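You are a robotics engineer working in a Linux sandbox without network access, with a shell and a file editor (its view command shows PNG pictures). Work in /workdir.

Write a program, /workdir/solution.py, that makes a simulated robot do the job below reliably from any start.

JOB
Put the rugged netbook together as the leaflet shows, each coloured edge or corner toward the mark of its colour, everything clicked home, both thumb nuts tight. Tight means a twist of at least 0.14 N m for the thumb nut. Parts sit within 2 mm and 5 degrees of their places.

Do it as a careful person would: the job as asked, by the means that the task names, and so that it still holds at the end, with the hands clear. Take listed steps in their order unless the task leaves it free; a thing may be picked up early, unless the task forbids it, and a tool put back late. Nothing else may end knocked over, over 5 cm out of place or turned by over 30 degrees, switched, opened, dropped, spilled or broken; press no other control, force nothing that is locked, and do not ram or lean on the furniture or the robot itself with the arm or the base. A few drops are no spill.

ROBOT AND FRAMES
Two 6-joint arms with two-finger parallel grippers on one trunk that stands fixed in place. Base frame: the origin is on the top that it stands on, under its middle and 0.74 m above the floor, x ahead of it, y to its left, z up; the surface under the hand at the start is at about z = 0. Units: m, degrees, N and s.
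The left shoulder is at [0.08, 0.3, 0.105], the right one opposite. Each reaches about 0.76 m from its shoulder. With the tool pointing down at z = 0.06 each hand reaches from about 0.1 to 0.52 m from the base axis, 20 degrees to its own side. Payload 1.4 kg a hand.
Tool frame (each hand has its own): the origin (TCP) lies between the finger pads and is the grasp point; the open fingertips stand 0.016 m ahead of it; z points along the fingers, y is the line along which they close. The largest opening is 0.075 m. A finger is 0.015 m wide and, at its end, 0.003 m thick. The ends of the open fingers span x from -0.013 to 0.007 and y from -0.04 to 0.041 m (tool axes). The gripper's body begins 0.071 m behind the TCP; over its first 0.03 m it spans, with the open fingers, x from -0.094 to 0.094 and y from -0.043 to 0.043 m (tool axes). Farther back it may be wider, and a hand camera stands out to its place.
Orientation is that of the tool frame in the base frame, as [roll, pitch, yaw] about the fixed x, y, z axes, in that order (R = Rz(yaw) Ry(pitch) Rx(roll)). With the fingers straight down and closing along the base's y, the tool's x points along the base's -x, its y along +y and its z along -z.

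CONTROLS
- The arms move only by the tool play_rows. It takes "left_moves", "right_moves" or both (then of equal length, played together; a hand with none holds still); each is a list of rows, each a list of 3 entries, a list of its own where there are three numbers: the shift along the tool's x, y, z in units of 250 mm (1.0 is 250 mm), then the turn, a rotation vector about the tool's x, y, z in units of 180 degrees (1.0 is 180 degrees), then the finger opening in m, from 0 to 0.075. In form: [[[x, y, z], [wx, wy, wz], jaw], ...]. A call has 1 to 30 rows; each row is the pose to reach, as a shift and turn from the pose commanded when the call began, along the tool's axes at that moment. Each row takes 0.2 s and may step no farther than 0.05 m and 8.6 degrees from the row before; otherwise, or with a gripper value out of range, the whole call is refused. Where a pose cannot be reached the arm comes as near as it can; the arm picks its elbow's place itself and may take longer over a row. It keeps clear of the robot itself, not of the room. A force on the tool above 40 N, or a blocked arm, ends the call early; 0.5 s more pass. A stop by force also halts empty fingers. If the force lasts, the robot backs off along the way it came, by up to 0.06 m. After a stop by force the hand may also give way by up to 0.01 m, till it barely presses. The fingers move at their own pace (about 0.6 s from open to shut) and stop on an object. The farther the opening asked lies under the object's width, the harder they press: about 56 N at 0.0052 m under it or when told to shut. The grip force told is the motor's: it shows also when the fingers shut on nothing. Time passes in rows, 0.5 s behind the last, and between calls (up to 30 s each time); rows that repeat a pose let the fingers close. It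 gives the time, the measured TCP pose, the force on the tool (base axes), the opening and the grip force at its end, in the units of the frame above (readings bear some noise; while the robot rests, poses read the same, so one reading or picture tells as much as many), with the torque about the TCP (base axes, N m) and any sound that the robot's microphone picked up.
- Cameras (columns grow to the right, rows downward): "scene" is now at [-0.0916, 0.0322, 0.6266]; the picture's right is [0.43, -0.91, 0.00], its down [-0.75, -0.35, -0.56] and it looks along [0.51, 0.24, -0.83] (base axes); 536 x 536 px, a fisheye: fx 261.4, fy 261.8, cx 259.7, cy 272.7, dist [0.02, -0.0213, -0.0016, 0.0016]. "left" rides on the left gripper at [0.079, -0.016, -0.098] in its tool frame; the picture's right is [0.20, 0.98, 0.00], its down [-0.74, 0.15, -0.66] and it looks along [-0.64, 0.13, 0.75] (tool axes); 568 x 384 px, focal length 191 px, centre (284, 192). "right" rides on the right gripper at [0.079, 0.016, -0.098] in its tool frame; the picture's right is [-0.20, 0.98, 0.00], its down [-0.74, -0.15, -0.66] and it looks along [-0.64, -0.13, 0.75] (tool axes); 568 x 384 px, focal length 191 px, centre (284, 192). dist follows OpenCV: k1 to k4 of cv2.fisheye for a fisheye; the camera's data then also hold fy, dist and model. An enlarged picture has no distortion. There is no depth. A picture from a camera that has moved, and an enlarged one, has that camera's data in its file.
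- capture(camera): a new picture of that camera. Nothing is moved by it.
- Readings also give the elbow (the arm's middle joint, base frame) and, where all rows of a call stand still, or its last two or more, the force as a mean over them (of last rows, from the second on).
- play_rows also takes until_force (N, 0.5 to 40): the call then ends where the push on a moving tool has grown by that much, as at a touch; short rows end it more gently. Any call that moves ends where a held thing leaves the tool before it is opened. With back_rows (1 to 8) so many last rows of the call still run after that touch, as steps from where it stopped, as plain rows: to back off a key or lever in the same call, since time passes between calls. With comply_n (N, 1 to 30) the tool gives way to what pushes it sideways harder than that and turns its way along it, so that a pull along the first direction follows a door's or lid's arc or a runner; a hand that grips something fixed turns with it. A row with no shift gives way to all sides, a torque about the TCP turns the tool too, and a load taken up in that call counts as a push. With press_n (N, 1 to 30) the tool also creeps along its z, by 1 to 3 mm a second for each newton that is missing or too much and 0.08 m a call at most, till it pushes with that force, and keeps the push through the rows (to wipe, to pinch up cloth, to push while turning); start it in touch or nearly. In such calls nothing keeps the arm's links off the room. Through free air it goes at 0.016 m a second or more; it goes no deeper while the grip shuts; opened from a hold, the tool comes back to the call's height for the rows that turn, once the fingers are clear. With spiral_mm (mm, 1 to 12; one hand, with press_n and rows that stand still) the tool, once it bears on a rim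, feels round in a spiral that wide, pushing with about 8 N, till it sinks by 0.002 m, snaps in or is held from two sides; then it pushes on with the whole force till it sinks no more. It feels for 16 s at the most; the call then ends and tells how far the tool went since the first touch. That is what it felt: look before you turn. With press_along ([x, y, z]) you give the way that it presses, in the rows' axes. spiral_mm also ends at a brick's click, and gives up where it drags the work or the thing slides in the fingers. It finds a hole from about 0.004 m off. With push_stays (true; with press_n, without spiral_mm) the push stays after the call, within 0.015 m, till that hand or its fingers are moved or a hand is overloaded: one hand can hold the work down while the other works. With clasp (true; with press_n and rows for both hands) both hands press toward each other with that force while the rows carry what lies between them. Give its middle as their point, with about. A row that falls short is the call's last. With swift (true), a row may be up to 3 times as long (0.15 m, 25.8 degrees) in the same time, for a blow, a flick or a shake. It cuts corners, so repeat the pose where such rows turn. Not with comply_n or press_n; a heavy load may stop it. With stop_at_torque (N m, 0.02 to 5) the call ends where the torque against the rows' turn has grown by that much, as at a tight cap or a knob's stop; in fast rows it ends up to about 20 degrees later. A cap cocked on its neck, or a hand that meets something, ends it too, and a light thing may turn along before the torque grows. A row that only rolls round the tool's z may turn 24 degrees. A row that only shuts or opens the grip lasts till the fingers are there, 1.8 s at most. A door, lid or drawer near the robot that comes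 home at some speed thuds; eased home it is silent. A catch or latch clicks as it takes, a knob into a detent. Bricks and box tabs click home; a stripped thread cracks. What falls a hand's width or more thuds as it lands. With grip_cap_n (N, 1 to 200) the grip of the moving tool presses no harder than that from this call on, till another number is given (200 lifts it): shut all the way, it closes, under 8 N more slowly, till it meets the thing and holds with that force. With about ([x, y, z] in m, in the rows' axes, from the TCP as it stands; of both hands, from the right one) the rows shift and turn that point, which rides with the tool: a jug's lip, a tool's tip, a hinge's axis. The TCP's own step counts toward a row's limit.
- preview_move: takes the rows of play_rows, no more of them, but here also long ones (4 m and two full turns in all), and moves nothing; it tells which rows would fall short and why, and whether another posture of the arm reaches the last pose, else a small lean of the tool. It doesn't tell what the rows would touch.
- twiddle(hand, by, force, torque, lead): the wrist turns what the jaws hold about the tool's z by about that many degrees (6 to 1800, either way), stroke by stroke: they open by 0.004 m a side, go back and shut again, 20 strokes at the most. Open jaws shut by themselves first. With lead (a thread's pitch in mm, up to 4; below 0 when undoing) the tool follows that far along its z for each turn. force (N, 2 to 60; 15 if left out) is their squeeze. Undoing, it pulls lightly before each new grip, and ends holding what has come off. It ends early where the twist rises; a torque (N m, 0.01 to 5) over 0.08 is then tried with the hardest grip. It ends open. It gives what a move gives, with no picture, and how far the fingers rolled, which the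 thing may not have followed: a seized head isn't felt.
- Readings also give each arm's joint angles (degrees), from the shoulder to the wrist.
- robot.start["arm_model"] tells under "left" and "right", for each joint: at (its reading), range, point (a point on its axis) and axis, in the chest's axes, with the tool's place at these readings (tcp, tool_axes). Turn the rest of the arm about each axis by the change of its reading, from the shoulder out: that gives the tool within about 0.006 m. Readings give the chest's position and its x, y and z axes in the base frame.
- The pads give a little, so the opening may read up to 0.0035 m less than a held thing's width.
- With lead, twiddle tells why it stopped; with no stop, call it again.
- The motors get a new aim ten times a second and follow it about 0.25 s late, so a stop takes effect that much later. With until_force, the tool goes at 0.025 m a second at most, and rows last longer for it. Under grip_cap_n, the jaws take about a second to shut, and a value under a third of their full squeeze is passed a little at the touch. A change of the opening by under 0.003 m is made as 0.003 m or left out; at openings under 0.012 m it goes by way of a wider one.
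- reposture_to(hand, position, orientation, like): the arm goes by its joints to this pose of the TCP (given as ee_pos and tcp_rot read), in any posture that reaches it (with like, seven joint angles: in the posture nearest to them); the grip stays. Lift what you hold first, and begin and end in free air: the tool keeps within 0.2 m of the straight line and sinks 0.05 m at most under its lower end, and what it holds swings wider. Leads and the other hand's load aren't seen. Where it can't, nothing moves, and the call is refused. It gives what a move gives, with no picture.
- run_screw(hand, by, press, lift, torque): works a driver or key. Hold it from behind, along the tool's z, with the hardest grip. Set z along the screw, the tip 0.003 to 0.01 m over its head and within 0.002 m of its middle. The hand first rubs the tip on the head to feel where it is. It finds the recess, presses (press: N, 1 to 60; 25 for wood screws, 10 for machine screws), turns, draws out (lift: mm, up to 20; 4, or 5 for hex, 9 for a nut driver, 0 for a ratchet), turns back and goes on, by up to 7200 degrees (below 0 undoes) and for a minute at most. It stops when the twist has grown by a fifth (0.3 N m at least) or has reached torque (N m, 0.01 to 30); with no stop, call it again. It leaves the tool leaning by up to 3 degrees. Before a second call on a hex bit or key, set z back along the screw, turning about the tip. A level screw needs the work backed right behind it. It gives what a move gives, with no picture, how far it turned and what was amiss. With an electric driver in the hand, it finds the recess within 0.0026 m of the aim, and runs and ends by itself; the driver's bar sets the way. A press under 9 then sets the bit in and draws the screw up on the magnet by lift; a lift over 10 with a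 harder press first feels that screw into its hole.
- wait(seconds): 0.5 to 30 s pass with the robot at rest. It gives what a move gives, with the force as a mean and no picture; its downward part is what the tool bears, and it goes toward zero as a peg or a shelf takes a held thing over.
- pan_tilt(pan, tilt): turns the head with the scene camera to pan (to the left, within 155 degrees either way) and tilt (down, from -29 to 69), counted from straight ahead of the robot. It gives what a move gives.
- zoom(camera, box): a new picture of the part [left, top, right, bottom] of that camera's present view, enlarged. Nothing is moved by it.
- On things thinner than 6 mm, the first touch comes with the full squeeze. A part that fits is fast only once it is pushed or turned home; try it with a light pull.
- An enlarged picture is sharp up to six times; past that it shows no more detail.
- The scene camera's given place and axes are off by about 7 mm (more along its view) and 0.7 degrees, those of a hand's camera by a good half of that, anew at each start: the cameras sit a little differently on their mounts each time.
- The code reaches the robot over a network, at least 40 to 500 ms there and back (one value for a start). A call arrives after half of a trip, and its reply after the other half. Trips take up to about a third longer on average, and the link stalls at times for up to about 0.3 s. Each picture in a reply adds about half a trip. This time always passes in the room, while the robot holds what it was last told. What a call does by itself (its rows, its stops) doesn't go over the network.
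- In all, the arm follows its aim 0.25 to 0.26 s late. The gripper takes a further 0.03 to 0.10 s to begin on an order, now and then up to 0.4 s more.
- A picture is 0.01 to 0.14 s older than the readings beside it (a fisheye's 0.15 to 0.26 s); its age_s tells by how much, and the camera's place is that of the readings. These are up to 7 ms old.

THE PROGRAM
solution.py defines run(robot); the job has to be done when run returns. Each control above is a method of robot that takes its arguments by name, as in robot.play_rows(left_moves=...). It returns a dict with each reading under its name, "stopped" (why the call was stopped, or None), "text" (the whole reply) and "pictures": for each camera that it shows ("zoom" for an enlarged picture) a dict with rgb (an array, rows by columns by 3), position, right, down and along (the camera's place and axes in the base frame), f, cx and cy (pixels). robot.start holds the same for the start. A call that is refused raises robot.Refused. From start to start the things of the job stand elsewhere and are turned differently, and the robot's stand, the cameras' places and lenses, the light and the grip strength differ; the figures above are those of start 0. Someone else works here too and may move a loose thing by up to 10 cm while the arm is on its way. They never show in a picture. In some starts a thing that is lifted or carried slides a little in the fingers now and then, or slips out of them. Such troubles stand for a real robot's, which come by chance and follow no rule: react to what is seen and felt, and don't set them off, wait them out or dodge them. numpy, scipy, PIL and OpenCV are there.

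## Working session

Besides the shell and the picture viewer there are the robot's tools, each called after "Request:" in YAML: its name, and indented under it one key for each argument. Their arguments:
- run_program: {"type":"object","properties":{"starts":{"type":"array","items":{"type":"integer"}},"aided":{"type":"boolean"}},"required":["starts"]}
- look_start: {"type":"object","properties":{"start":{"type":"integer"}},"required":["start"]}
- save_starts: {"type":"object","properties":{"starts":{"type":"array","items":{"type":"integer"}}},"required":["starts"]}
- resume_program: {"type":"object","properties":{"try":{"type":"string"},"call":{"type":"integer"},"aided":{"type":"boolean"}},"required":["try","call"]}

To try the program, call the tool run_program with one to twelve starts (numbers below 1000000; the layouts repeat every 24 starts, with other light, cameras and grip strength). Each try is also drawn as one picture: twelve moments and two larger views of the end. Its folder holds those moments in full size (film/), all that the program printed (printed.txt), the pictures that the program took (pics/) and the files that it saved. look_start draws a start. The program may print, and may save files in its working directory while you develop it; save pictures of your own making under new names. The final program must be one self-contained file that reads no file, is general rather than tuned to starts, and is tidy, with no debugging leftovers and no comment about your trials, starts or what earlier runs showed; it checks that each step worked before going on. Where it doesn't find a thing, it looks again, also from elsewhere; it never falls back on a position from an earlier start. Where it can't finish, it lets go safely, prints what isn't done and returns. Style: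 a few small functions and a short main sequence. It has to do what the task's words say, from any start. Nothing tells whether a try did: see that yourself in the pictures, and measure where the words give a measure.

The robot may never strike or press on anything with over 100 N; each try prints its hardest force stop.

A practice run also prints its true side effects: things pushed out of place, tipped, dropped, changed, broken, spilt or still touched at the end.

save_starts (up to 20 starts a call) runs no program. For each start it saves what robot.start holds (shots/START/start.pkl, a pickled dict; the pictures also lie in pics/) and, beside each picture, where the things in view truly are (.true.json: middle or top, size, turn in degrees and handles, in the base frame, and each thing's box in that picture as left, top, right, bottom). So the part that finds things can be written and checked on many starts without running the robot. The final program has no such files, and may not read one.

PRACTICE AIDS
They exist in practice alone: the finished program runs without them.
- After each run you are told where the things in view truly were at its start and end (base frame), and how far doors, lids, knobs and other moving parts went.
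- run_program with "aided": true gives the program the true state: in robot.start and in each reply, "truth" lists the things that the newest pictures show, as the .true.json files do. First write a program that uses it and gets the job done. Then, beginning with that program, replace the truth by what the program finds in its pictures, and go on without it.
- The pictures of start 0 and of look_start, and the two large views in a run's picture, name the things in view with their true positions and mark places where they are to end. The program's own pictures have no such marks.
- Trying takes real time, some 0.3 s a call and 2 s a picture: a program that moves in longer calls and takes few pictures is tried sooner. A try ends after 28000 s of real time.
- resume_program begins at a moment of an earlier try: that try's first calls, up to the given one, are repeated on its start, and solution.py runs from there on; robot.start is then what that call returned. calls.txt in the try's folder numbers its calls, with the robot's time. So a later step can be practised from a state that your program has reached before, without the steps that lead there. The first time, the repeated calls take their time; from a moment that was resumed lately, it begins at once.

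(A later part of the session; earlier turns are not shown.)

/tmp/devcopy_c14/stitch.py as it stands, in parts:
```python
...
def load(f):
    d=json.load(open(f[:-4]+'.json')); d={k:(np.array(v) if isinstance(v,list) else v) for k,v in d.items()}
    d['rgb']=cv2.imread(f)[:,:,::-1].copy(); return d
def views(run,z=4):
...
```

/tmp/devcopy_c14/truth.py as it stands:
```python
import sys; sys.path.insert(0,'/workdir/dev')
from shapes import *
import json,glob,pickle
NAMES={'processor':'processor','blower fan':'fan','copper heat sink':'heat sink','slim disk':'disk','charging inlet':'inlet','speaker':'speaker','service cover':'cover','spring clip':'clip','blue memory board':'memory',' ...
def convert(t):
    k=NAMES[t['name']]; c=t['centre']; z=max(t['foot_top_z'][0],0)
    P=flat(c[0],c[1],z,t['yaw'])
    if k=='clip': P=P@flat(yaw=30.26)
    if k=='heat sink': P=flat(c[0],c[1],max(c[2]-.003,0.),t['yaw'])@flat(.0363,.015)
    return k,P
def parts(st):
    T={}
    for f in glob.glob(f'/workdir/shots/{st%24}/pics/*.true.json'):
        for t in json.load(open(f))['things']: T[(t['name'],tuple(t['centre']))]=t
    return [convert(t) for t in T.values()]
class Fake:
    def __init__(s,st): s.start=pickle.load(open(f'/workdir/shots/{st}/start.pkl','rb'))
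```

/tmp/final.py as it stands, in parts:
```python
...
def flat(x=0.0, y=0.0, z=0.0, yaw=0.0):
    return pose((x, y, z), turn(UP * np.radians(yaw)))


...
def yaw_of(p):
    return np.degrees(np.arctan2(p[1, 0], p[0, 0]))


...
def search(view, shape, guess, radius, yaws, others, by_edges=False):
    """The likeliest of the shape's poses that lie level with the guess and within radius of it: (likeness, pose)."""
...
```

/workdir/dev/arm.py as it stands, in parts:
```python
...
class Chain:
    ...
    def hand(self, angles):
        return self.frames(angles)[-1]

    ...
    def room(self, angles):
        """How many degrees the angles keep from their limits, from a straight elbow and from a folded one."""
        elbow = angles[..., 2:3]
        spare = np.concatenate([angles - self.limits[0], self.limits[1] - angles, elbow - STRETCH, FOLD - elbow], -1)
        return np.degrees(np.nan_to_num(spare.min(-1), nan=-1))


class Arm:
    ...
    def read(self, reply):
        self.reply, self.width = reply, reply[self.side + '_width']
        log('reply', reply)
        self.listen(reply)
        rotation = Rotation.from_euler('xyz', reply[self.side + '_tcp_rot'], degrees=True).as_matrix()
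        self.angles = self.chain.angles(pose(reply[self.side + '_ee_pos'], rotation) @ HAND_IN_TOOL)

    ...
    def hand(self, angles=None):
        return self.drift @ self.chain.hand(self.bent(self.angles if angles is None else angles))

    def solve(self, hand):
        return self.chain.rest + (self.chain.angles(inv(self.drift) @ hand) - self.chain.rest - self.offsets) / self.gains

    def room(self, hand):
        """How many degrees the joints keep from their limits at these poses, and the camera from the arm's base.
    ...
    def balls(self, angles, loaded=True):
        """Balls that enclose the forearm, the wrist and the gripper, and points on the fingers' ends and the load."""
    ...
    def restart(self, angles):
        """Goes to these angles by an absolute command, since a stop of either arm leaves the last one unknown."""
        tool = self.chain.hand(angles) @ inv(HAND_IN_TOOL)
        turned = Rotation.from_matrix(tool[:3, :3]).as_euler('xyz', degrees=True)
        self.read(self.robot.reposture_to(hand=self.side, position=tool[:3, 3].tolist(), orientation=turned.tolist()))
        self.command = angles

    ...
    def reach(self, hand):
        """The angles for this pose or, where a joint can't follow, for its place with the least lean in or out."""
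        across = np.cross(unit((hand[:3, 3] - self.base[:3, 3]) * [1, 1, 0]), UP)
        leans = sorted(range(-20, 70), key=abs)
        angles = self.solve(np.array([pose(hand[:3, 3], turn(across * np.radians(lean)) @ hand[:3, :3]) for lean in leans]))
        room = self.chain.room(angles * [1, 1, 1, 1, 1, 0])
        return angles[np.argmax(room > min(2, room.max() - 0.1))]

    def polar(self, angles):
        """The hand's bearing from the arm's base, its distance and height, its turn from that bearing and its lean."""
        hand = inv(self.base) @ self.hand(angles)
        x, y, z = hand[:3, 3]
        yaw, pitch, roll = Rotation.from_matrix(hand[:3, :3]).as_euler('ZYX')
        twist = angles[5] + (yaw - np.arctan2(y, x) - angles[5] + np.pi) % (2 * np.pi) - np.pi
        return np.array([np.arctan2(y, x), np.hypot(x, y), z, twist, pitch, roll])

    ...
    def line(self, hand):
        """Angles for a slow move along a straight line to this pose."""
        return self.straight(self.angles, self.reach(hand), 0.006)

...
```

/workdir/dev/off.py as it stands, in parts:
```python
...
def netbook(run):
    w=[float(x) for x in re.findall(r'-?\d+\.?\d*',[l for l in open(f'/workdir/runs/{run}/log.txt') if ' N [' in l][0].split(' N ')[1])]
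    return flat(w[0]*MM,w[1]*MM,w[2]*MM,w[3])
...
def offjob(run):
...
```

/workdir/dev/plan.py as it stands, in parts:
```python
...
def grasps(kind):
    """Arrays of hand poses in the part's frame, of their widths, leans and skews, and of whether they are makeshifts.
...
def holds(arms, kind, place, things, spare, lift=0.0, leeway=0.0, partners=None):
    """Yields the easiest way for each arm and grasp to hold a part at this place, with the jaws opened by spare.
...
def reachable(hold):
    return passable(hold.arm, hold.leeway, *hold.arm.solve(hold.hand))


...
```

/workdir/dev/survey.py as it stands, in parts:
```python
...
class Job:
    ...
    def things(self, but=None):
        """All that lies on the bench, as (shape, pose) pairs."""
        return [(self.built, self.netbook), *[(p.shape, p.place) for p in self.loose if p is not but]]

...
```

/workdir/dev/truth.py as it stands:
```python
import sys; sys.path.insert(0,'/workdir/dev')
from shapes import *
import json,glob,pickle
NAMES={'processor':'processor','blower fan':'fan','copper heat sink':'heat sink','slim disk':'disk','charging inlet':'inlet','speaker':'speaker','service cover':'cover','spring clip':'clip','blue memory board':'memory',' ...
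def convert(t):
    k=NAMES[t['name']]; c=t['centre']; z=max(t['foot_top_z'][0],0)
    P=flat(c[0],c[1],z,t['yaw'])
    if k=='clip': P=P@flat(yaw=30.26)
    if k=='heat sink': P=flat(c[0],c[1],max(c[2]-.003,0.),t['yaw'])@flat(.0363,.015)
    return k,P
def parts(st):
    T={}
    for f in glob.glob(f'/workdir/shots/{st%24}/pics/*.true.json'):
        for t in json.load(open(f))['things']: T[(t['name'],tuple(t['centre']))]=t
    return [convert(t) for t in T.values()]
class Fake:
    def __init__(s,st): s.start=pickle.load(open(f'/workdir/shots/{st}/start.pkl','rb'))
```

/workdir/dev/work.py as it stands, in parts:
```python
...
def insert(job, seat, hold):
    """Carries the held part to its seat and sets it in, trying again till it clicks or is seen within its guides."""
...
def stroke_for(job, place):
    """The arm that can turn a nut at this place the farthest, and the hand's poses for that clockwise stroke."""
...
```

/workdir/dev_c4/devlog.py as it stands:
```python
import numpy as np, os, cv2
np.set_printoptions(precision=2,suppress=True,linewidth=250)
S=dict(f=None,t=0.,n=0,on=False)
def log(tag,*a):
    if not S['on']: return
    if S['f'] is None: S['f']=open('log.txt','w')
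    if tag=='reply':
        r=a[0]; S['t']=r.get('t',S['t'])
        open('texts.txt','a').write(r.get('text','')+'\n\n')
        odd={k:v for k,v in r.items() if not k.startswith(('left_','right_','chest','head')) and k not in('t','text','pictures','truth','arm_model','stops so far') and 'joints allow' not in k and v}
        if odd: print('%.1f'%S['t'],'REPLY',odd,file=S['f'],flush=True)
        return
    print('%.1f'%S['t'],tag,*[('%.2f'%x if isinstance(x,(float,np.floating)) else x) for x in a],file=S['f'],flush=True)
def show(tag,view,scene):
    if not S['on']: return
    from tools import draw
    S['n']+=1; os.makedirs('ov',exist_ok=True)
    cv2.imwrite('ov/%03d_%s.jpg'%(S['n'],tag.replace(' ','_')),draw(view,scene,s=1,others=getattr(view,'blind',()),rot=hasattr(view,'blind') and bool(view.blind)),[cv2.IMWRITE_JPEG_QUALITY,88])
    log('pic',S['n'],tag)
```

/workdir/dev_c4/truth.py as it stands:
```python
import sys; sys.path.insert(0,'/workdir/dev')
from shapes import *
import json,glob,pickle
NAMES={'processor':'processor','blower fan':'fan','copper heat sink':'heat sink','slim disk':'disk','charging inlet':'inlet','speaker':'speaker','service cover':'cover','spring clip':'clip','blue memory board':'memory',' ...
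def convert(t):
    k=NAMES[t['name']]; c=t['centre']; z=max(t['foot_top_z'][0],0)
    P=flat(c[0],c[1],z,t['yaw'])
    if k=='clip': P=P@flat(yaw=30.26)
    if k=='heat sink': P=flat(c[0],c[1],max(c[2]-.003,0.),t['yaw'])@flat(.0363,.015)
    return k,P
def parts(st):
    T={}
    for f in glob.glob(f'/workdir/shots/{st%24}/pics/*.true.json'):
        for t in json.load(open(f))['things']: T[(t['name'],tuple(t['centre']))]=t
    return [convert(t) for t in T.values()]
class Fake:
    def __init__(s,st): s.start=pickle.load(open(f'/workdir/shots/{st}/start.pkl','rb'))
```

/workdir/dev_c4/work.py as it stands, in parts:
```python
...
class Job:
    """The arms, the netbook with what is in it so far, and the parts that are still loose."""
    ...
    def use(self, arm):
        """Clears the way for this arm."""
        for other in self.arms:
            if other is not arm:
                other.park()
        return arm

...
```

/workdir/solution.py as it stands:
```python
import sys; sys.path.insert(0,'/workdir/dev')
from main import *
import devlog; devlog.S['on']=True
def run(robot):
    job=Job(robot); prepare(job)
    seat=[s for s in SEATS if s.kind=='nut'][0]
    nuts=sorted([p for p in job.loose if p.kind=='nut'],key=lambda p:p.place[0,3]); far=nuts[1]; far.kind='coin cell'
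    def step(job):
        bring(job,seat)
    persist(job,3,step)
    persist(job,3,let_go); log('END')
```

```bash
cd /workdir/dev && grep -E " (preview|direct) " ../runs/033_start43/log.txt | sed 's/hand would fall short: row//; s/the arm would meet the//; s/  */ /g; s/(row [0-9]*://; s/, [0-9, ]*,/../' | cut -c1-170 | head -40
```

```text
124/199 preview right [ 67.09 8.02 126.34 -103.58 22.37 -28.31] right 28.. 30  robot's body; short by 0.014 m and 0.0 degrees; no clear posture reaches the last pose from
124/201 preview right [ 67.09 8.02 126.34 -103.58 22.37 -28.31] right 28.. 30  robot's body; short by 0.014 m and 0.0 degrees; no clear posture reaches the last pose from
124/203 preview right [ 65.41 13.53 124.3 -101.9 23.96 -25.14] right 28.. 30  robot's body; short by 0.013 m and 0.0 degrees; no clear posture reaches the last pose from 
124/205 preview right [ 65.41 13.53 124.3 -101.9 23.96 -25.14] right 28.. 30  robot's body; short by 0.013 m and 0.0 degrees; no clear posture reaches the last pose from 
124/205 direct nut 4 60 None
124/208 preview right [ 67.09 8.02 126.34 -103.58 22.37 -28.31] right 28.. 30  robot's body; short by 0.014 m and 0.0 degrees; no clear posture reaches the last pose from
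124/210 preview right [ 67.09 8.02 126.34 -103.58 22.37 -28.31] right 28.. 30  robot's body; short by 0.014 m and 0.0 degrees; no clear posture reaches the last pose from
124/212 preview right [ 65.41 13.53 124.3 -101.9 23.96 -25.14] right 28.. 30  robot's body; short by 0.013 m and 0.0 degrees; no clear posture reaches the last pose from 
124/214 preview right [ 65.41 13.53 124.3 -101.9 23.96 -25.14] right 28.. 30  robot's body; short by 0.013 m and 0.0 degrees; no clear posture reaches the last pose from 
124/219 preview right [ 78.41 1.59 125.88 -104.58 15.64 -27.31] right 28.. 30  robot's body; short by 0.014 m and 0.0 degrees; no clear posture reaches the last pose from
124/221 preview right [ 78.41 1.59 125.88 -104.58 15.64 -27.31] right 28.. 30  robot's body; short by 0.014 m and 0.0 degrees; no clear posture reaches the last pose from
124/221 direct nut 8 60 None
124/224 preview right [ 80.39 -3.54 127.96 -106.26 13.66 -30.15] right 28.. 30  robot's body; short by 0.014 m and 0.0 degrees; no clear posture reaches the last pose fro
124/226 preview right [ 80.39 -3.54 127.96 -106.26 13.66 -30.15] right 28.. 30  robot's body; short by 0.014 m and 0.0 degrees; no clear posture reaches the last pose fro
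124/229 preview right [ 78.41 1.59 125.88 -104.58 15.64 -27.31] right 28.. 30  robot's body; short by 0.014 m and 0.0 degrees; no clear posture reaches the last pose from
124/231 preview right [ 78.41 1.59 125.88 -104.58 15.64 -27.31] right 28.. 30  robot's body; short by 0.014 m and 0.0 degrees; no clear posture reaches the last pose from
124/233 preview right [ 76.6 6.96 123.61 -102.79 17.33 -24.52] right 28.. 30  robot's body; short by 0.014 m and 0.0 degrees; no clear posture reaches the last pose from 
124/235 preview right [ 76.6 6.96 123.61 -102.79 17.33 -24.52] right 28.. 30  robot's body; short by 0.014 m and 0.0 degrees; no clear posture reaches the last pose from 
124/238 preview right [ 75.09 12.31 121.29 -100.81 18.81 -21.89] right 28.. 30  robot's body; short by 0.013 m and 0.0 degrees; no clear posture reaches the last pose fro
124/240 preview right [ 75.09 12.31 121.29 -100.81 18.81 -21.89] right 28.. 30  robot's body; short by 0.013 m and 0.0 degrees; no clear posture reaches the last pose fro
124/242 preview right [ 73.82 17.63 118.94 -98.68 20.11 -19.38] right 28.. 30  robot's body; short by 0.013 m and 0.0 degrees; no clear posture reaches the last pose from
124/244 preview right [ 73.82 17.63 118.94 -98.68 20.11 -19.38] right 28.. 30  robot's body; short by 0.013 m and 0.0 degrees; no clear posture reaches the last pose from
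124/247 preview left [ -80.99 37.18 84.36 -135.27 -37.82 112.36] left 21.. 30  other arm; short by 0.012 m and 2.0 degrees; no clear posture reaches the last pose from he
124/250 preview left [ -80.99 37.18 84.36 -135.27 -37.82 112.36] left 21.. 30  other arm; short by 0.012 m and 2.0 degrees; no clear posture reaches the last pose from he
124/253 preview left [ -92.36 24.47 95.74 -160.38 -21.82 -23.13] left 15.. 30  other arm; short by 0.021 m and 6.0 degrees; no clear posture reaches the
124/256 preview left [ -92.36 24.47 95.74 -160.38 -21.82 -23.13] left 15.. 30  other arm; short by 0.021 m and 6.0 degrees; no clear posture reaches the
124/256 direct nut 14 60 None
```

```bash
cd /workdir/dev && cat > t_prev2.py <<'EOF'
from t_prev import *
img=np.full((900,700,3),255,np.uint8)
P=lambda p:(int((0.35-p[0])*-1500+600),int((0.22-p[1])*1500))
for y in (-.3,): cv2.circle(img,P((.06,y)),75,(0,0,0),1); cv2.rectangle(img,P((.018,y+.11)),P((.102,y-.11)),(0,0,0),1)
cv2.circle(img,P((-.008,0)),84,(0,0,0),1); cv2.circle(img,P((.022,-.179)),15,(255,0,255),2)
for x in np.arange(-.05,.3,.05): cv2.line(img,P((x,.2)),P((x,-.36)),(220,220,220),1); cv2.putText(img,'%.2f'%x,P((x,.2)),0,.4,(0,0,0))
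for k,a in D:
    h=arm.hand(a)
    if h[2,3]<.03: cv2.circle(img,P(h[:3,3]),3,(0,160,0) if k==30 else (0,0,255) if k>=10 else (255,0,0),-1)
    elif h[2,3]<.06: cv2.circle(img,P(h[:3,3]),3,(0,160,0) if k==30 else (0,140,255),1)
cv2.imwrite('/workdir/dev/tmp/p.png',img)
rows=[]
for k,a in D:
    h=arm.hand(a)
    if h[0,3]<.07 and -.23<h[1,3]<-.12: rows.append([k,*(h[:3,3]*1e3),yaw_of(h),np.degrees(np.arccos(h[2,2])),*np.degrees(a)])
print(np.array(sorted(rows,key=lambda r:r[1])).round().astype(int)[:40])
EOF
python3 t_prev2.py; ls tmp/p.png
```

```text
[[  30  -89 -206   35   45   23  112  -11  126 -105   21  -66]
 [  30  -76 -155   76   28    9  112  -17  115  -97    9  -84]
 [  30  -58 -211   84   32   11  112  -29  121  -90   10  -80]
 [  26  -57 -138   15   24   18   98   -7  125 -113   17  -74]
 [  27  -54 -178   91   49   24  101   -7  110  -87   19  -49]
 [  30  -50 -122   87    8    3  112  -16  109  -92   -3 -104]
 [  30  -48 -131   17 -178   26  112  -19  128 -118   24   68]
 [  30  -43 -185   76 -176   31  112  -37  124  -98   29   69]
 [  30  -40 -174   76   35    1  112  -24  117  -93    1  -77]
 [  30  -39 -126   94    0    5  112  -18  109  -89   -5 -112]
 [  27  -39 -163   88   60   22  100   -1  105  -86   14  -39]
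 [  28  -35 -122   90   32    1  106  -14  107  -94   -1  -74]
 [  30  -28 -127    3    1    8  112  -14  126 -110   -8 -111]
 [  27  -27 -133   17   33    5  100  -11  123 -110    4  -67]
 [  23  -24 -121   88   39   30   86    6  101  -86   22  -43]
 [  30  -23 -144   85   61    6  112  -19  111  -96   -5  -51]
 [  30  -22 -129   48  151   20  112  -26  124 -114   12   37]
 [  24  -22 -122   24   29   18   89   -2  118 -107   15  -59]
 [  23  -20 -133   35   36   26   86    4  114 -101   20  -47]
 [  30  -20 -168   80   55    5  112  -24  115  -94   -4  -57]
 [  30  -18 -154   18   61    7  112  -19  127 -112   -5  -50]
 [  30  -17 -148   77   81    5  112  -18  113  -99   -3  -31]
 [  25  -14 -126  100   50   17   93   -2   99  -86   11  -42]
 [  27  -14 -133    3   38    2  103  -12  126 -115   -2  -64]
 [  24  -12 -135   70 -171   37   90  -18  117  -92   37  102]
 [  30  -10 -191   84   85    2  112  -21  114  -91    1  -27]
 [  21   -9 -134   39   33   33   79    9  113  -97   23  -41]
 [  30   -9 -144   90   10   12  112  -22  112  -87  -12 -102]
 [  20   -8 -123    3   20   31   76    8  121 -111   25  -52]
 [  30   -7 -177   72   93    1  112  -19  115  -95    0  -19]
 [  30   -6 -133   98  101   16  112  -26  113 -102   -3  -11]
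 [  30   -3 -145   36  153   14  112  -26  126 -111    9   40]
 [  30   -3 -177   97   20   10  112  -30  115  -84  -10  -92]
 [  30   -3 -186   84  160   20  112  -41  122  -96   15   46]
 [  27   -2 -156    3   64    4  100   -9  125 -112    3  -37]
 [  30   -2 -153   84   36   13  112  -26  115  -92  -13  -76]
 [  30   -2 -147   38   91   14  112  -27  126 -112   -5  -20]
 [  30    0 -138   66  146   11  112  -23  118 -104    6   34]
 [  30    1 -141   89  101   21  112  -35  120 -106   -4  -10]
 [  30    1 -150   99 -171   13  112  -26  112  -89   13   77]]ls: cannot access 'tmp/p.png': No such file or directory
```

```bash
cd /workdir/dev && sed -i 's#/workdir/dev/tmp/p.png#/workdir/tmp/p.png#' t_prev2.py && cat >> t_prev2.py <<'EOF'
print('k r z yaw-heading lean | angles')
rows=[]
for k,a in D:
    h=arm.hand(a); p=arm.polar(a)
    if p[1]<.16 and h[2,3]<.06: rows.append([k,p[1]*1e3,*(h[:3,3]*1e3),yaw_of(h),np.degrees(np.arccos(h[2,2])),*np.degrees(a)])
print(np.array(sorted(rows,key=lambda r:r[1])).round().astype(int)[:60])
EOF
python3 t_prev2.py | tail -n +41
```

```text
k r z yaw-heading lean | angles
[[  20   93   63 -207    3   66   30   75   10  121 -100    5   -8]
 [  24   94   51 -207    3   85   33   89   14  118  -99    2   -4]
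 [  20   97   58 -204    3   61   35   74   15  118  -99    7  -10]
 [  16   97   71 -203    3   40   32   58   10  122 -101    9  -15]
 [  17   99   86 -204   44   37    1   62  -29  127  -97    1  -25]
 [  23  101   44 -201    3   76   40   85   21  114  -96    6   -7]
 [   9  102  141 -238    5   31   24   34    5  121 -102    1   -3]
 [  16  102  145 -243   13   77   42   60   20  115  -94  -11   13]
 [  12  103   91 -202   55   26   45   44   16  111  -84   13  -13]
 [  16  107  154 -250    3   82   38   60   16  119 -100  -14   18]
 [  16  109   70 -191    3   37   32   58   11  120 -101   11  -18]
 [  10  110   87 -193    4    8   36   37   11  123 -102   16  -24]
 [  17  110  164 -265   28   98   36   64    3  125  -97  -19   28]
 [   9  111  166 -265   55   74    1   34  -28  124  -95   -1   40]
 [   9  112  163 -254   19   44   22   34    2  119  -99   -4    9]
 [  18  113  148 -229    5   87   35   66   15  117  -99  -12   17]
 [  24  113   40 -188    3   83   25   91    8  119 -102    4   -8]
 [  22  114   61 -186   32   74   26   82    5  114  -94    3   -7]
 [  24  114   60 -186   31   90   39   90   19  107  -88    0    0]
 [  23  114   62 -186    3   86   40   87   24  109  -94    1   -1]
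 [  21  114   53 -186    7   63   28   77   10  118 -100    7  -13]
 [  12  115   84 -188   17   21   43   45   20  115  -94   16  -18]
 [  25  118   68 -182    3  100   23   93    7  118 -102   -3    7]
 [  17  119  150 -222   33  105    6   62  -22  127 -101   -4   42]
 [   9  121  164 -239    8   36   20   33    4  119 -102   -1    3]
 [   9  122  172 -250   39   51   11   35  -11  120  -98   -3   16]
 [  14  123   91 -181   41   27   23   52   -1  117  -94   10  -23]
 [  19  124   81 -178   53   40    4   72  -28  124  -99   -2  -32]
 [  20  125  126 -193   25   88   41   75   22  107  -89   -9   10]
 [  18  126   64 -174    3   40   21   66    2  122 -105    9  -25]
 [  12  126   85 -177    3   10   31   43    8  123 -104   17  -29]
 [   8  126  111 -184   55    2   30   32   -1  117  -91   17  -27]
 [  22  127   34 -175    3   61   29   81   12  116 -101   10  -18]
 [  24  128  102 -179    3  110   28   90   12  116 -101   -9   17]
 [   9  129  175 -241    8   44   17   34    2  119 -104   -3    9]
 [  22  130  130 -190   55  154    4   82  -30  126  -95   -4   71]
 [  24  131   39 -171   52   74    7   91  -14  118  -97    2  -17]
 [  20  131   61 -169    3   46   11   74   -7  126 -109    5  -27]
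 [  19  131  174 -235    3  107   39   71   14  122 -103  -21   29]
 [  21  133  141 -195   12  107   29   79   10  117 -100  -13   24]
 [  25  139   81 -162    3  106   25   93   12  113 -101   -6   12]
 [  20  139   53 -161   24   48   21   74    2  117 -100    9  -24]
 [   9  141  129 -177   54  -44    6   34  -30  127  -96    6  -78]
 [  10  141  124 -174   50  -38    8   35  -27  127  -97    8  -72]
 [  21  143  164 -202    3  120   30   79    6  123 -106  -19   37]
 [  26  143   31 -160   23   89   19   97    5  112  -99    2   -7]
 [  21  143   18 -163    3   50   32   80   14  116 -101   15  -26]
 [  19  143  117 -168   52  163   11   71  -29  124  -95   11   92]
 [  20  144  125 -172   12  104    2   74  -14  126 -110   -1   30]
 [  12  144   83 -158    3    3   30   45    6  123 -106   19  -37]
 [  21  144   93 -159    3   83   26   80   15  110  -99   -1    3]
 [  14  145   71 -156    6   15   30   52    8  120 -104   18  -33]
 [  26  146    6 -165    3   67   10   97   -5  124 -110    5  -29]
 [  21  146   96 -159    3   84   28   80   17  108  -98   -2    4]
 [  26  146   98 -159   57  120   33   97   12  105  -86  -12   20]
 [   9  147   94 -157    4  -10   34   34    6  126 -107   23  -39]
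 [   9  147  187 -225   40   39    3   33  -12  118 -103    0    6]
 [  24  149  170 -200   32  132   44   89   12  120  -97  -28   34]
 [  29  149   51 -152   18  141    7  108   -9  122 -107   -4   33]
 [   9  149  193 -232    9   48    6   34   -6  122 -109   -2   14]]
```

```bash
cd /workdir/dev && cat > exp11.py <<'EOF'
import sys; sys.path.insert(0,'/workdir/dev')
from main import *
import pickle,time,re
def run(robot):
    job=Job(robot); job.use(None); arm=job.arms[1]
    arm.jaw=.034; arm.restart(arm.ready)
    place=flat(.022,-.179,0); G=grasps('nut'); out=[]
    odd=int(robot.start['head pan, tilt'][0]>PAN)
    for yaw in range(15*odd,360,30):
        for n in range(0,19):
            hand=place@flat(yaw=yaw)@G[0][n]; a=arm.solve(hand)
            if not arm.chain.room(a)>-3 or G[2][n]%10: continue
            b=arm.balls(a)
            if (b[:-2,2]-b[:-2,3]).min()<-.01: continue
            up=[arm.reach(flat(z=z)@hand) for z in np.linspace(.07,.007,10)]
            first=up[0].copy(); first[0]=np.radians(20)
            steps=list(np.linspace(arm.ready,first,8)[1:])+list(np.linspace(first,up[0],13)[1:-1])+up+[a]
            try: text=robot.preview_move(**arm.rows(steps))['text']
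            except robot.Refused as e: text='REFUSED '+str(e)
            out.append((yaw,G[2][n],a,text))
    pickle.dump(out,open('prev.pkl','wb')); print(len(out),odd)
PAN=26
EOF
python3 - <<'EOF'
import pickle
for s in range(6): print(s,pickle.load(open(f'/workdir/shots/{s}/start.pkl','rb'))['head pan, tilt'])
EOF
```

```text
0 [25.2, 56.0]
1 [18.1, 63.3]
2 [32.8, 55.7]
3 [5.3, 50.4]
4 [8.3, 59.2]
5 [6.0, 47.1]
```

```bash
cd /workdir/dev && cp exp11.py ../solution.py
```

```text
(no output)
```

Request:
run_program:
  starts: [1,2]
  aided: true

```text
start 1: the program ran to its end; ended at 21 s after 33 calls; force stops 0; side effects: none; picture: runs/034_start1/film.png
truly, at the start (base frame, m): processor middle [0.231, -0.007, 0.014], turned -2.0 degrees; blower fan middle [0.438, 0.353, 0.006], turned -165.0 degrees; copper heat sink middle [0.461, -0.166, 0.005], turned -173.0 degrees; slim disk middle [0.445, 0.236, 0.005], turned -1.0 degrees; charging inlet middle [0.415, 0.134, 0.006], turned 32.0 degrees; speaker middle [0.494, -0.053, 0.006], turned -147.0 degrees; speaker middle [0.439, 0.075, 0.006], turned 102.0 degrees; service cover middle [0.096, 0.549, 0.006], turned -132.0 degrees; spring clip middle [0.24, -0.193, 0.014], turned -32.0 degrees; blue memory board middle [0.297, -0.03, 0.014], turned -92.0 degrees; blue memory board middle [0.294, -0.135, 0.014], turned -92.0 degrees; wireless card middle [0.229, -0.077, 0.014], turned -92.0 degrees; coin cell middle [0.227, -0.137, 0.014], turned -92.0 degrees; thumb nut middle [0.215, -0.322, 0.005], turned -86.0 degrees; thumb nut middle [0.299, -0.301, 0.005], turned 121.0 degrees; netbook battery middle [0.384, 0.547, 0.01], turned -90.0 degrees
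truly, at the end (base frame, m): processor middle [0.231, -0.007, 0.014], turned -2.0 degrees; blower fan middle [0.438, 0.353, 0.006], turned -165.0 degrees; copper heat sink middle [0.461, -0.166, 0.005], turned -173.0 degrees; slim disk middle [0.445, 0.236, 0.005], turned -1.0 degrees; charging inlet middle [0.415, 0.134, 0.006], turned 32.0 degrees; speaker middle [0.494, -0.053, 0.006], turned -147.0 degrees; speaker middle [0.439, 0.075, 0.006], turned 102.0 degrees; service cover middle [0.096, 0.549, 0.006], turned -132.0 degrees; spring clip middle [0.24, -0.193, 0.014], turned -32.0 degrees; blue memory board middle [0.297, -0.03, 0.014], turned -92.0 degrees; blue memory board middle [0.294, -0.135, 0.014], turned -92.0 degrees; wireless card middle [0.229, -0.077, 0.014], turned -92.0 degrees; coin cell middle [0.227, -0.137, 0.014], turned -92.0 degrees; thumb nut middle [0.215, -0.322, 0.005], turned -86.0 degrees; thumb nut middle [0.299, -0.301, 0.005], turned 121.0 degrees; netbook battery middle [0.384, 0.547, 0.01], turned -90.0 degrees
28 0

start 2: the program ran to its end; ended at 23 s after 32 calls; force stops 0; side effects: none; picture: runs/034_start2/film.png
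truly, at the start (base frame, m): processor middle [0.108, -0.031, 0.014], turned 7.0 degrees; blower fan middle [0.607, 0.513, 0.006], turned 122.0 degrees; copper heat sink middle [0.353, -0.241, 0.007], turned -67.0 degrees; slim disk middle [0.433, 0.262, 0.005], turned 82.0 degrees; charging inlet middle [0.315, 0.408, 0.006], turned -127.0 degrees; speaker middle [0.363, -0.038, 0.006], turned 63.0 degrees; speaker middle [0.502, -0.077, 0.006], turned 17.0 degrees; service cover middle [0.123, 0.504, 0.006], turned 5.0 degrees; spring clip middle [0.146, -0.213, 0.014], turned -23.0 degrees; blue memory board middle [0.177, -0.043, 0.014], turned -83.0 degrees; blue memory board middle [0.19, -0.147, 0.014], turned -83.0 degrees; wireless card middle [0.117, -0.101, 0.014], turned -83.0 degrees; coin cell middle [0.124, -0.16, 0.014], turned -83.0 degrees; thumb nut middle [0.176, -0.305, 0.005], turned 59.0 degrees; thumb nut middle [0.403, 0.164, 0.005], turned -167.0 degrees; netbook battery middle [0.381, 0.496, 0.01], turned -89.0 degrees
truly, at the end (base frame, m): processor middle [0.108, -0.031, 0.014], turned 7.0 degrees; blower fan middle [0.607, 0.513, 0.006], turned 122.0 degrees; copper heat sink middle [0.353, -0.241, 0.007], turned -67.0 degrees; slim disk middle [0.433, 0.262, 0.005], turned 82.0 degrees; charging inlet middle [0.315, 0.408, 0.006], turned -127.0 degrees; speaker middle [0.363, -0.038, 0.006], turned 63.0 degrees; speaker middle [0.502, -0.077, 0.006], turned 17.0 degrees; service cover middle [0.123, 0.504, 0.006], turned 5.0 degrees; spring clip middle [0.146, -0.213, 0.014], turned -23.0 degrees; blue memory board middle [0.177, -0.043, 0.014], turned -83.0 degrees; blue memory board middle [0.19, -0.147, 0.014], turned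 -83.0 degrees; wireless card middle [0.117, -0.101, 0.014], turned -83.0 degrees; coin cell middle [0.124, -0.16, 0.014], turned -83.0 degrees; thumb nut middle [0.176, -0.305, 0.005], turned 59.0 degrees; thumb nut middle [0.403, 0.164, 0.005], turned -167.0 degrees; netbook battery middle [0.381, 0.496, 0.01], turned -89.0 degrees
27 1
```

```bash
cd /workdir/dev && python3 - <<'EOF'
import pickle,re,numpy as np,glob
O=[o for f in sorted(glob.glob('/workdir/runs/034_*/prev.pkl')) for o in pickle.load(open(f,'rb'))]
for yaw,lean,a,text in sorted(O,key=lambda o:o[:2]):
    m=re.search(r'row ([\d, ]+) \(row (\d+): ([^;]*); short by ([\d.]+)',text)
    print(yaw,lean,*np.degrees(a).round().astype(int),'|',(m[2]+'..'+m[1].split()[-1],m[3][-12:],m[4]) if m else text[:30])
EOF
```

```text
15 30 61 -3 132 -107 21 -42 | ('22..29', "robot's body", '0.009')
15 40 57 9 129 -106 25 -34 | ('22..29', "robot's body", '0.01')
30 10 81 -17 133 -109 8 -50 | ('22..29', "robot's body", '0.008')
30 20 74 -8 130 -108 14 -42 | ('22..29', "robot's body", '0.009')
30 30 69 3 127 -105 18 -35 | ('22..29', "robot's body", '0.009')
30 40 65 14 123 -102 22 -28 | ('22..29', "robot's body", '0.01')
45 10 85 -13 130 -109 6 -40 | ('22..29', "robot's body", '0.009')
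45 20 80 -3 126 -107 11 -33 | ('22..29', "robot's body", '0.009')
45 30 76 7 122 -103 15 -28 | ('22..29', "robot's body", '0.009')
45 40 74 18 117 -99 18 -23 | ('22..29', "robot's body", '0.01')
60 0 96 -21 132 -112 0 -36 | ('22..29', "robot's body", '0.007')
60 10 90 -10 128 -109 5 -30 | ('22..29', "robot's body", '0.008')
60 20 87 0 123 -105 9 -25 | ('22..29', "robot's body", '0.009')
60 30 84 11 118 -101 12 -21 | ('22..29', "robot's body", '0.009')
60 40 82 21 113 -96 14 -17 | ('22..29', "robot's body", '0.01')
75 0 99 -19 131 -112 0 -24 | ('22..29', "robot's body", '0.008')
75 10 96 -8 126 -109 3 -20 | ('22..29', "robot's body", '0.008')
75 20 93 3 121 -104 6 -17 | ('22..29', "robot's body", '0.008')
75 30 91 13 115 -99 8 -14 | ('22..29', "robot's body", '0.008')
75 40 90 24 109 -94 10 -12 | ('22..29', "robot's body", '0.009')
90 0 103 -18 131 -113 0 -13 | every row is in reach
90 10 101 -7 125 -108 2 -11 | ('22..29', "robot's body", '0.005')
90 20 100 4 119 -104 3 -9 | ('20..29', "robot's body", '0.008')
90 30 99 15 113 -98 4 -8 | ('19..29', "robot's body", '0.004')
90 40 98 25 107 -93 5 -6 | ('20..29', "robot's body", '0.008')
105 0 107 -18 131 -113 0 -2 | ('22..29', "robot's body", '0.007')
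105 10 106 -6 125 -108 0 -1 | ('26..29', "robot's body", '0.01')
105 20 106 5 119 -103 0 -1 | ('19..29', "robot's body", '0.017')
105 30 106 15 112 -98 1 -1 | ('18..29', "robot's body", '0.005')
105 40 106 26 106 -92 1 -1 | ('18..29', "robot's body", '0.005')
120 0 111 -18 131 -113 0 9 | ('21..29', "robot's body", '0.008')
120 10 112 -6 125 -108 -1 8 | ('24..29', "robot's body", '0.004')
120 20 113 5 119 -103 -2 7 | ('18..29', "robot's body", '0.014')
120 30 114 15 113 -98 -3 5 | ('18..29', "robot's body", '0.02')
120 40 114 26 107 -92 -4 4 | ('17..29', "robot's body", '0.004')
135 0 114 -19 131 -112 0 21 | ('22..29', "robot's body", '0.008')
135 10 117 -8 126 -109 -3 17 | ('25..29', "robot's body", '0.006')
135 20 120 3 120 -104 -5 15 | ('17..29', "robot's body", '0.009')
135 30 121 14 114 -99 -7 12 | ('17..29', "robot's body", '0.017')
135 40 122 24 109 -94 -8 10 | ('16..29', "robot's body", '0.003')
150 0 118 -20 132 -112 0 32 | every row is in reach
150 10 123 -9 127 -109 -5 27 | ('29..29', "robot's body", '0.01')
150 20 126 1 122 -105 -8 23 | ('17..29', "robot's body", '0.02')
150 30 129 12 117 -100 -10 19 | ('16..29', "robot's body", '0.011')
150 40 130 22 112 -96 -12 15 | ('16..29', "robot's body", '0.019')
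165 10 128 -12 129 -109 -6 37 | ('22..29', "robot's body", '0.006')
165 20 133 -2 125 -106 -11 31 | ('22..29', "robot's body", '0.004')
165 30 136 9 121 -102 -14 26 | ('16..29', "robot's body", '0.023')
165 40 139 19 116 -98 -17 21 | ('15..29', "robot's body", '0.011')
180 10 133 -16 132 -109 -7 47 | ('22..29', "robot's body", '0.008')
180 20 139 -6 129 -107 -13 39 | ('22..29', "robot's body", '0.009')
180 30 144 4 125 -105 -17 33 | ('16..29', "robot's body", '0.026')
180 40 147 15 121 -101 -21 27 | ('15..29', "robot's body", '0.022')
195 30 151 -1 130 -107 -20 40 | ('19..29', "robot's body", '0.02')
195 40 155 11 127 -105 -24 32 | ('15..29', "robot's body", '0.022')
```

```bash
cd /workdir/dev
sed -i 's/^class Fake:/class Fake:\n    def preview_move(s,**k): return {"text":"ok"}/' truth.py && cat > t_near.py <<'EOF'
from off import *
names={'processor':'processor','blower fan':'fan','copper heat sink':'heat sink','slim disk':'disk','charging inlet':'inlet','speaker':'speaker','service cover':'cover','spring clip':'clip','blue memory board':'memory','wireless card':'wireless card','coin cell':'coin cell','thumb nut':'nut','netbook battery':'battery','rubber foot':'foot'}
seen=set()
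for run in sys.argv[1:]:
    if not os.path.exists(f'/workdir/runs/{run}/views.pkl'): print(run,'none'); continue
    job,V=offjob(run); out=[]
    for part in job.loose:
        x,y=part.place[:2,3]
        if np.hypot(x,y)<.2 or np.hypot(x-.06,abs(y)-.3)<.17:
            for leeway in (0,.008,.022):
                H=list(islice((h for h in holds(job.arms,part.kind,part.place,job.things(part),.008,0,leeway) if reachable(h)),3))
                if H: break
            out.append('%s(%d,%d):%s'%(part.kind[:4],x*1e3,y*1e3,'L%d %s%.0f'%(leeway*1e3,H[0].arm.side[0],min(h.strain for h in H)) if H else 'NONE'))
    st=[7*len(stroke_for(job,job.netbook@s.place)[1]) for s in SEATS if s.kind=='nut']
    print(run[4:],(job.netbook[:2,3]*1e3).round(),st,*out,flush=True)
EOF
R=$(cd ../runs; ls -d 02[2-9]_* 03[01]_* | awk -F'start' '{l=$2%24; a[l]=$0} END{for(k in a) print a[k]}'); A=$(echo $R | tr ' ' '\n' | awk 'NR%2'); B=$(echo $R | tr ' ' '\n' | awk 'NR%2==0'); (timeout 200 python3 t_near.py $A > /tmp/c1.txt 2>&1 & timeout 200 python3 t_near.py $B > /tmp/c2.txt 2>&1; wait; cat /tmp/c1.txt /tmp/c2.txt | cut -c1-260)
```

```text
start0 [290. 146.] [245, 252] coin(189,-224):L0 r3 clip(213,-275):L0 r4 spea(140,53):L0 l2 foot(162,287):L0 l11 proc(175,-95):L0 l1
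start2 [236. 199.] [245, 98] nut(173,-303):L0 r7 coin(121,-158):L0 r2 clip(143,-211):L0 r7 wire(114,-99):L0 l2 proc(106,-32):L0 l4 memo(174,-41):L0 r1
start4 [286.  51.] [245, 245] spea(122,-18):L0 l3
start30 [282.  11.] [238, 245]
start32 [287. 152.] [245, 245] clip(210,-248):L0 r3
start10 [288. 143.] [245, 252]
start12 [244. 195.] [245, 105] spea(98,35):L0 r10 clip(202,-208):L0 r2 proc(189,-23):L0 r1
start14 [285. 146.] [245, 245] clip(223,-269):L0 r3 foot(177,320):L0 l6 inle(89,75):L8 r15
start16 [284. 155.] [238, 245] nut(116,-149):L0 l2
start42 [283. 154.] [238, 245] nut(226,-319):L0 r2
start20 [234. 197.] [245, 98] coin(124,-133):L0 l2 clip(138,-189):L0 r3 memo(193,-30):L0 r1 proc(128,-4):L0 r2 wire(126,-74):L0 r2
start46 [282. 159.] [238, 245] nut(163,-232):L0 r5
start25 [231. 201.] [245, 98] nut(215,-314):L0 r3
start3 [279. 154.] [238, 245] nut(195,-318):L0 r3 disk(84,137):L8 r16
027_start5 none
start7 [239. 202.] [245, 98] clip(192,-197):L0 r2 wire(172,-83):L0 r1 proc(167,-12):L0 r1
start9 [239. 196.] [245, 105] nut(33,-149):L0 r7 spea(91,180):L8 r26 inle(118,9):L0 l4 nut(90,89):L0 r2
start11 [287. 151.] [245, 245]
start13 [251. 199.] [238, 105] nut(222,-291):L0 r2 proc(198,-17):L0 r1
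start15 [286.  51.] [238, 245] foot(159,212):L0 l5
start17 [233. 195.] [245, 105] nut(69,-125):L0 l3 clip(184,-205):L0 r3 proc(175,-25):L0 r1 wire(174,-89):L0 r1
start43 [236. 203.] [245, 98] nut(179,-272):L0 r5 nut(23,-178):L0 r7 proc(189,-11):L0 r1
start21 [292.   5.] [238, 245] coin(197,-345):L0 r3 proc(188,-212):L0 r3 wire(191,-286):L0 r6
start23 [295. 144.] [245, 252] coin(189,-194):L0 r2 clip(177,-250):L0 r5
```

```bash
cd /workdir/dev && python3 build.py final /workdir/solution.py; wc -l /workdir/solution.py; python3 -c "import ast;ast.parse(open('/workdir/solution.py').read())"
```

```text
1914 lines; longest 133
1914 /workdir/solution.py
```

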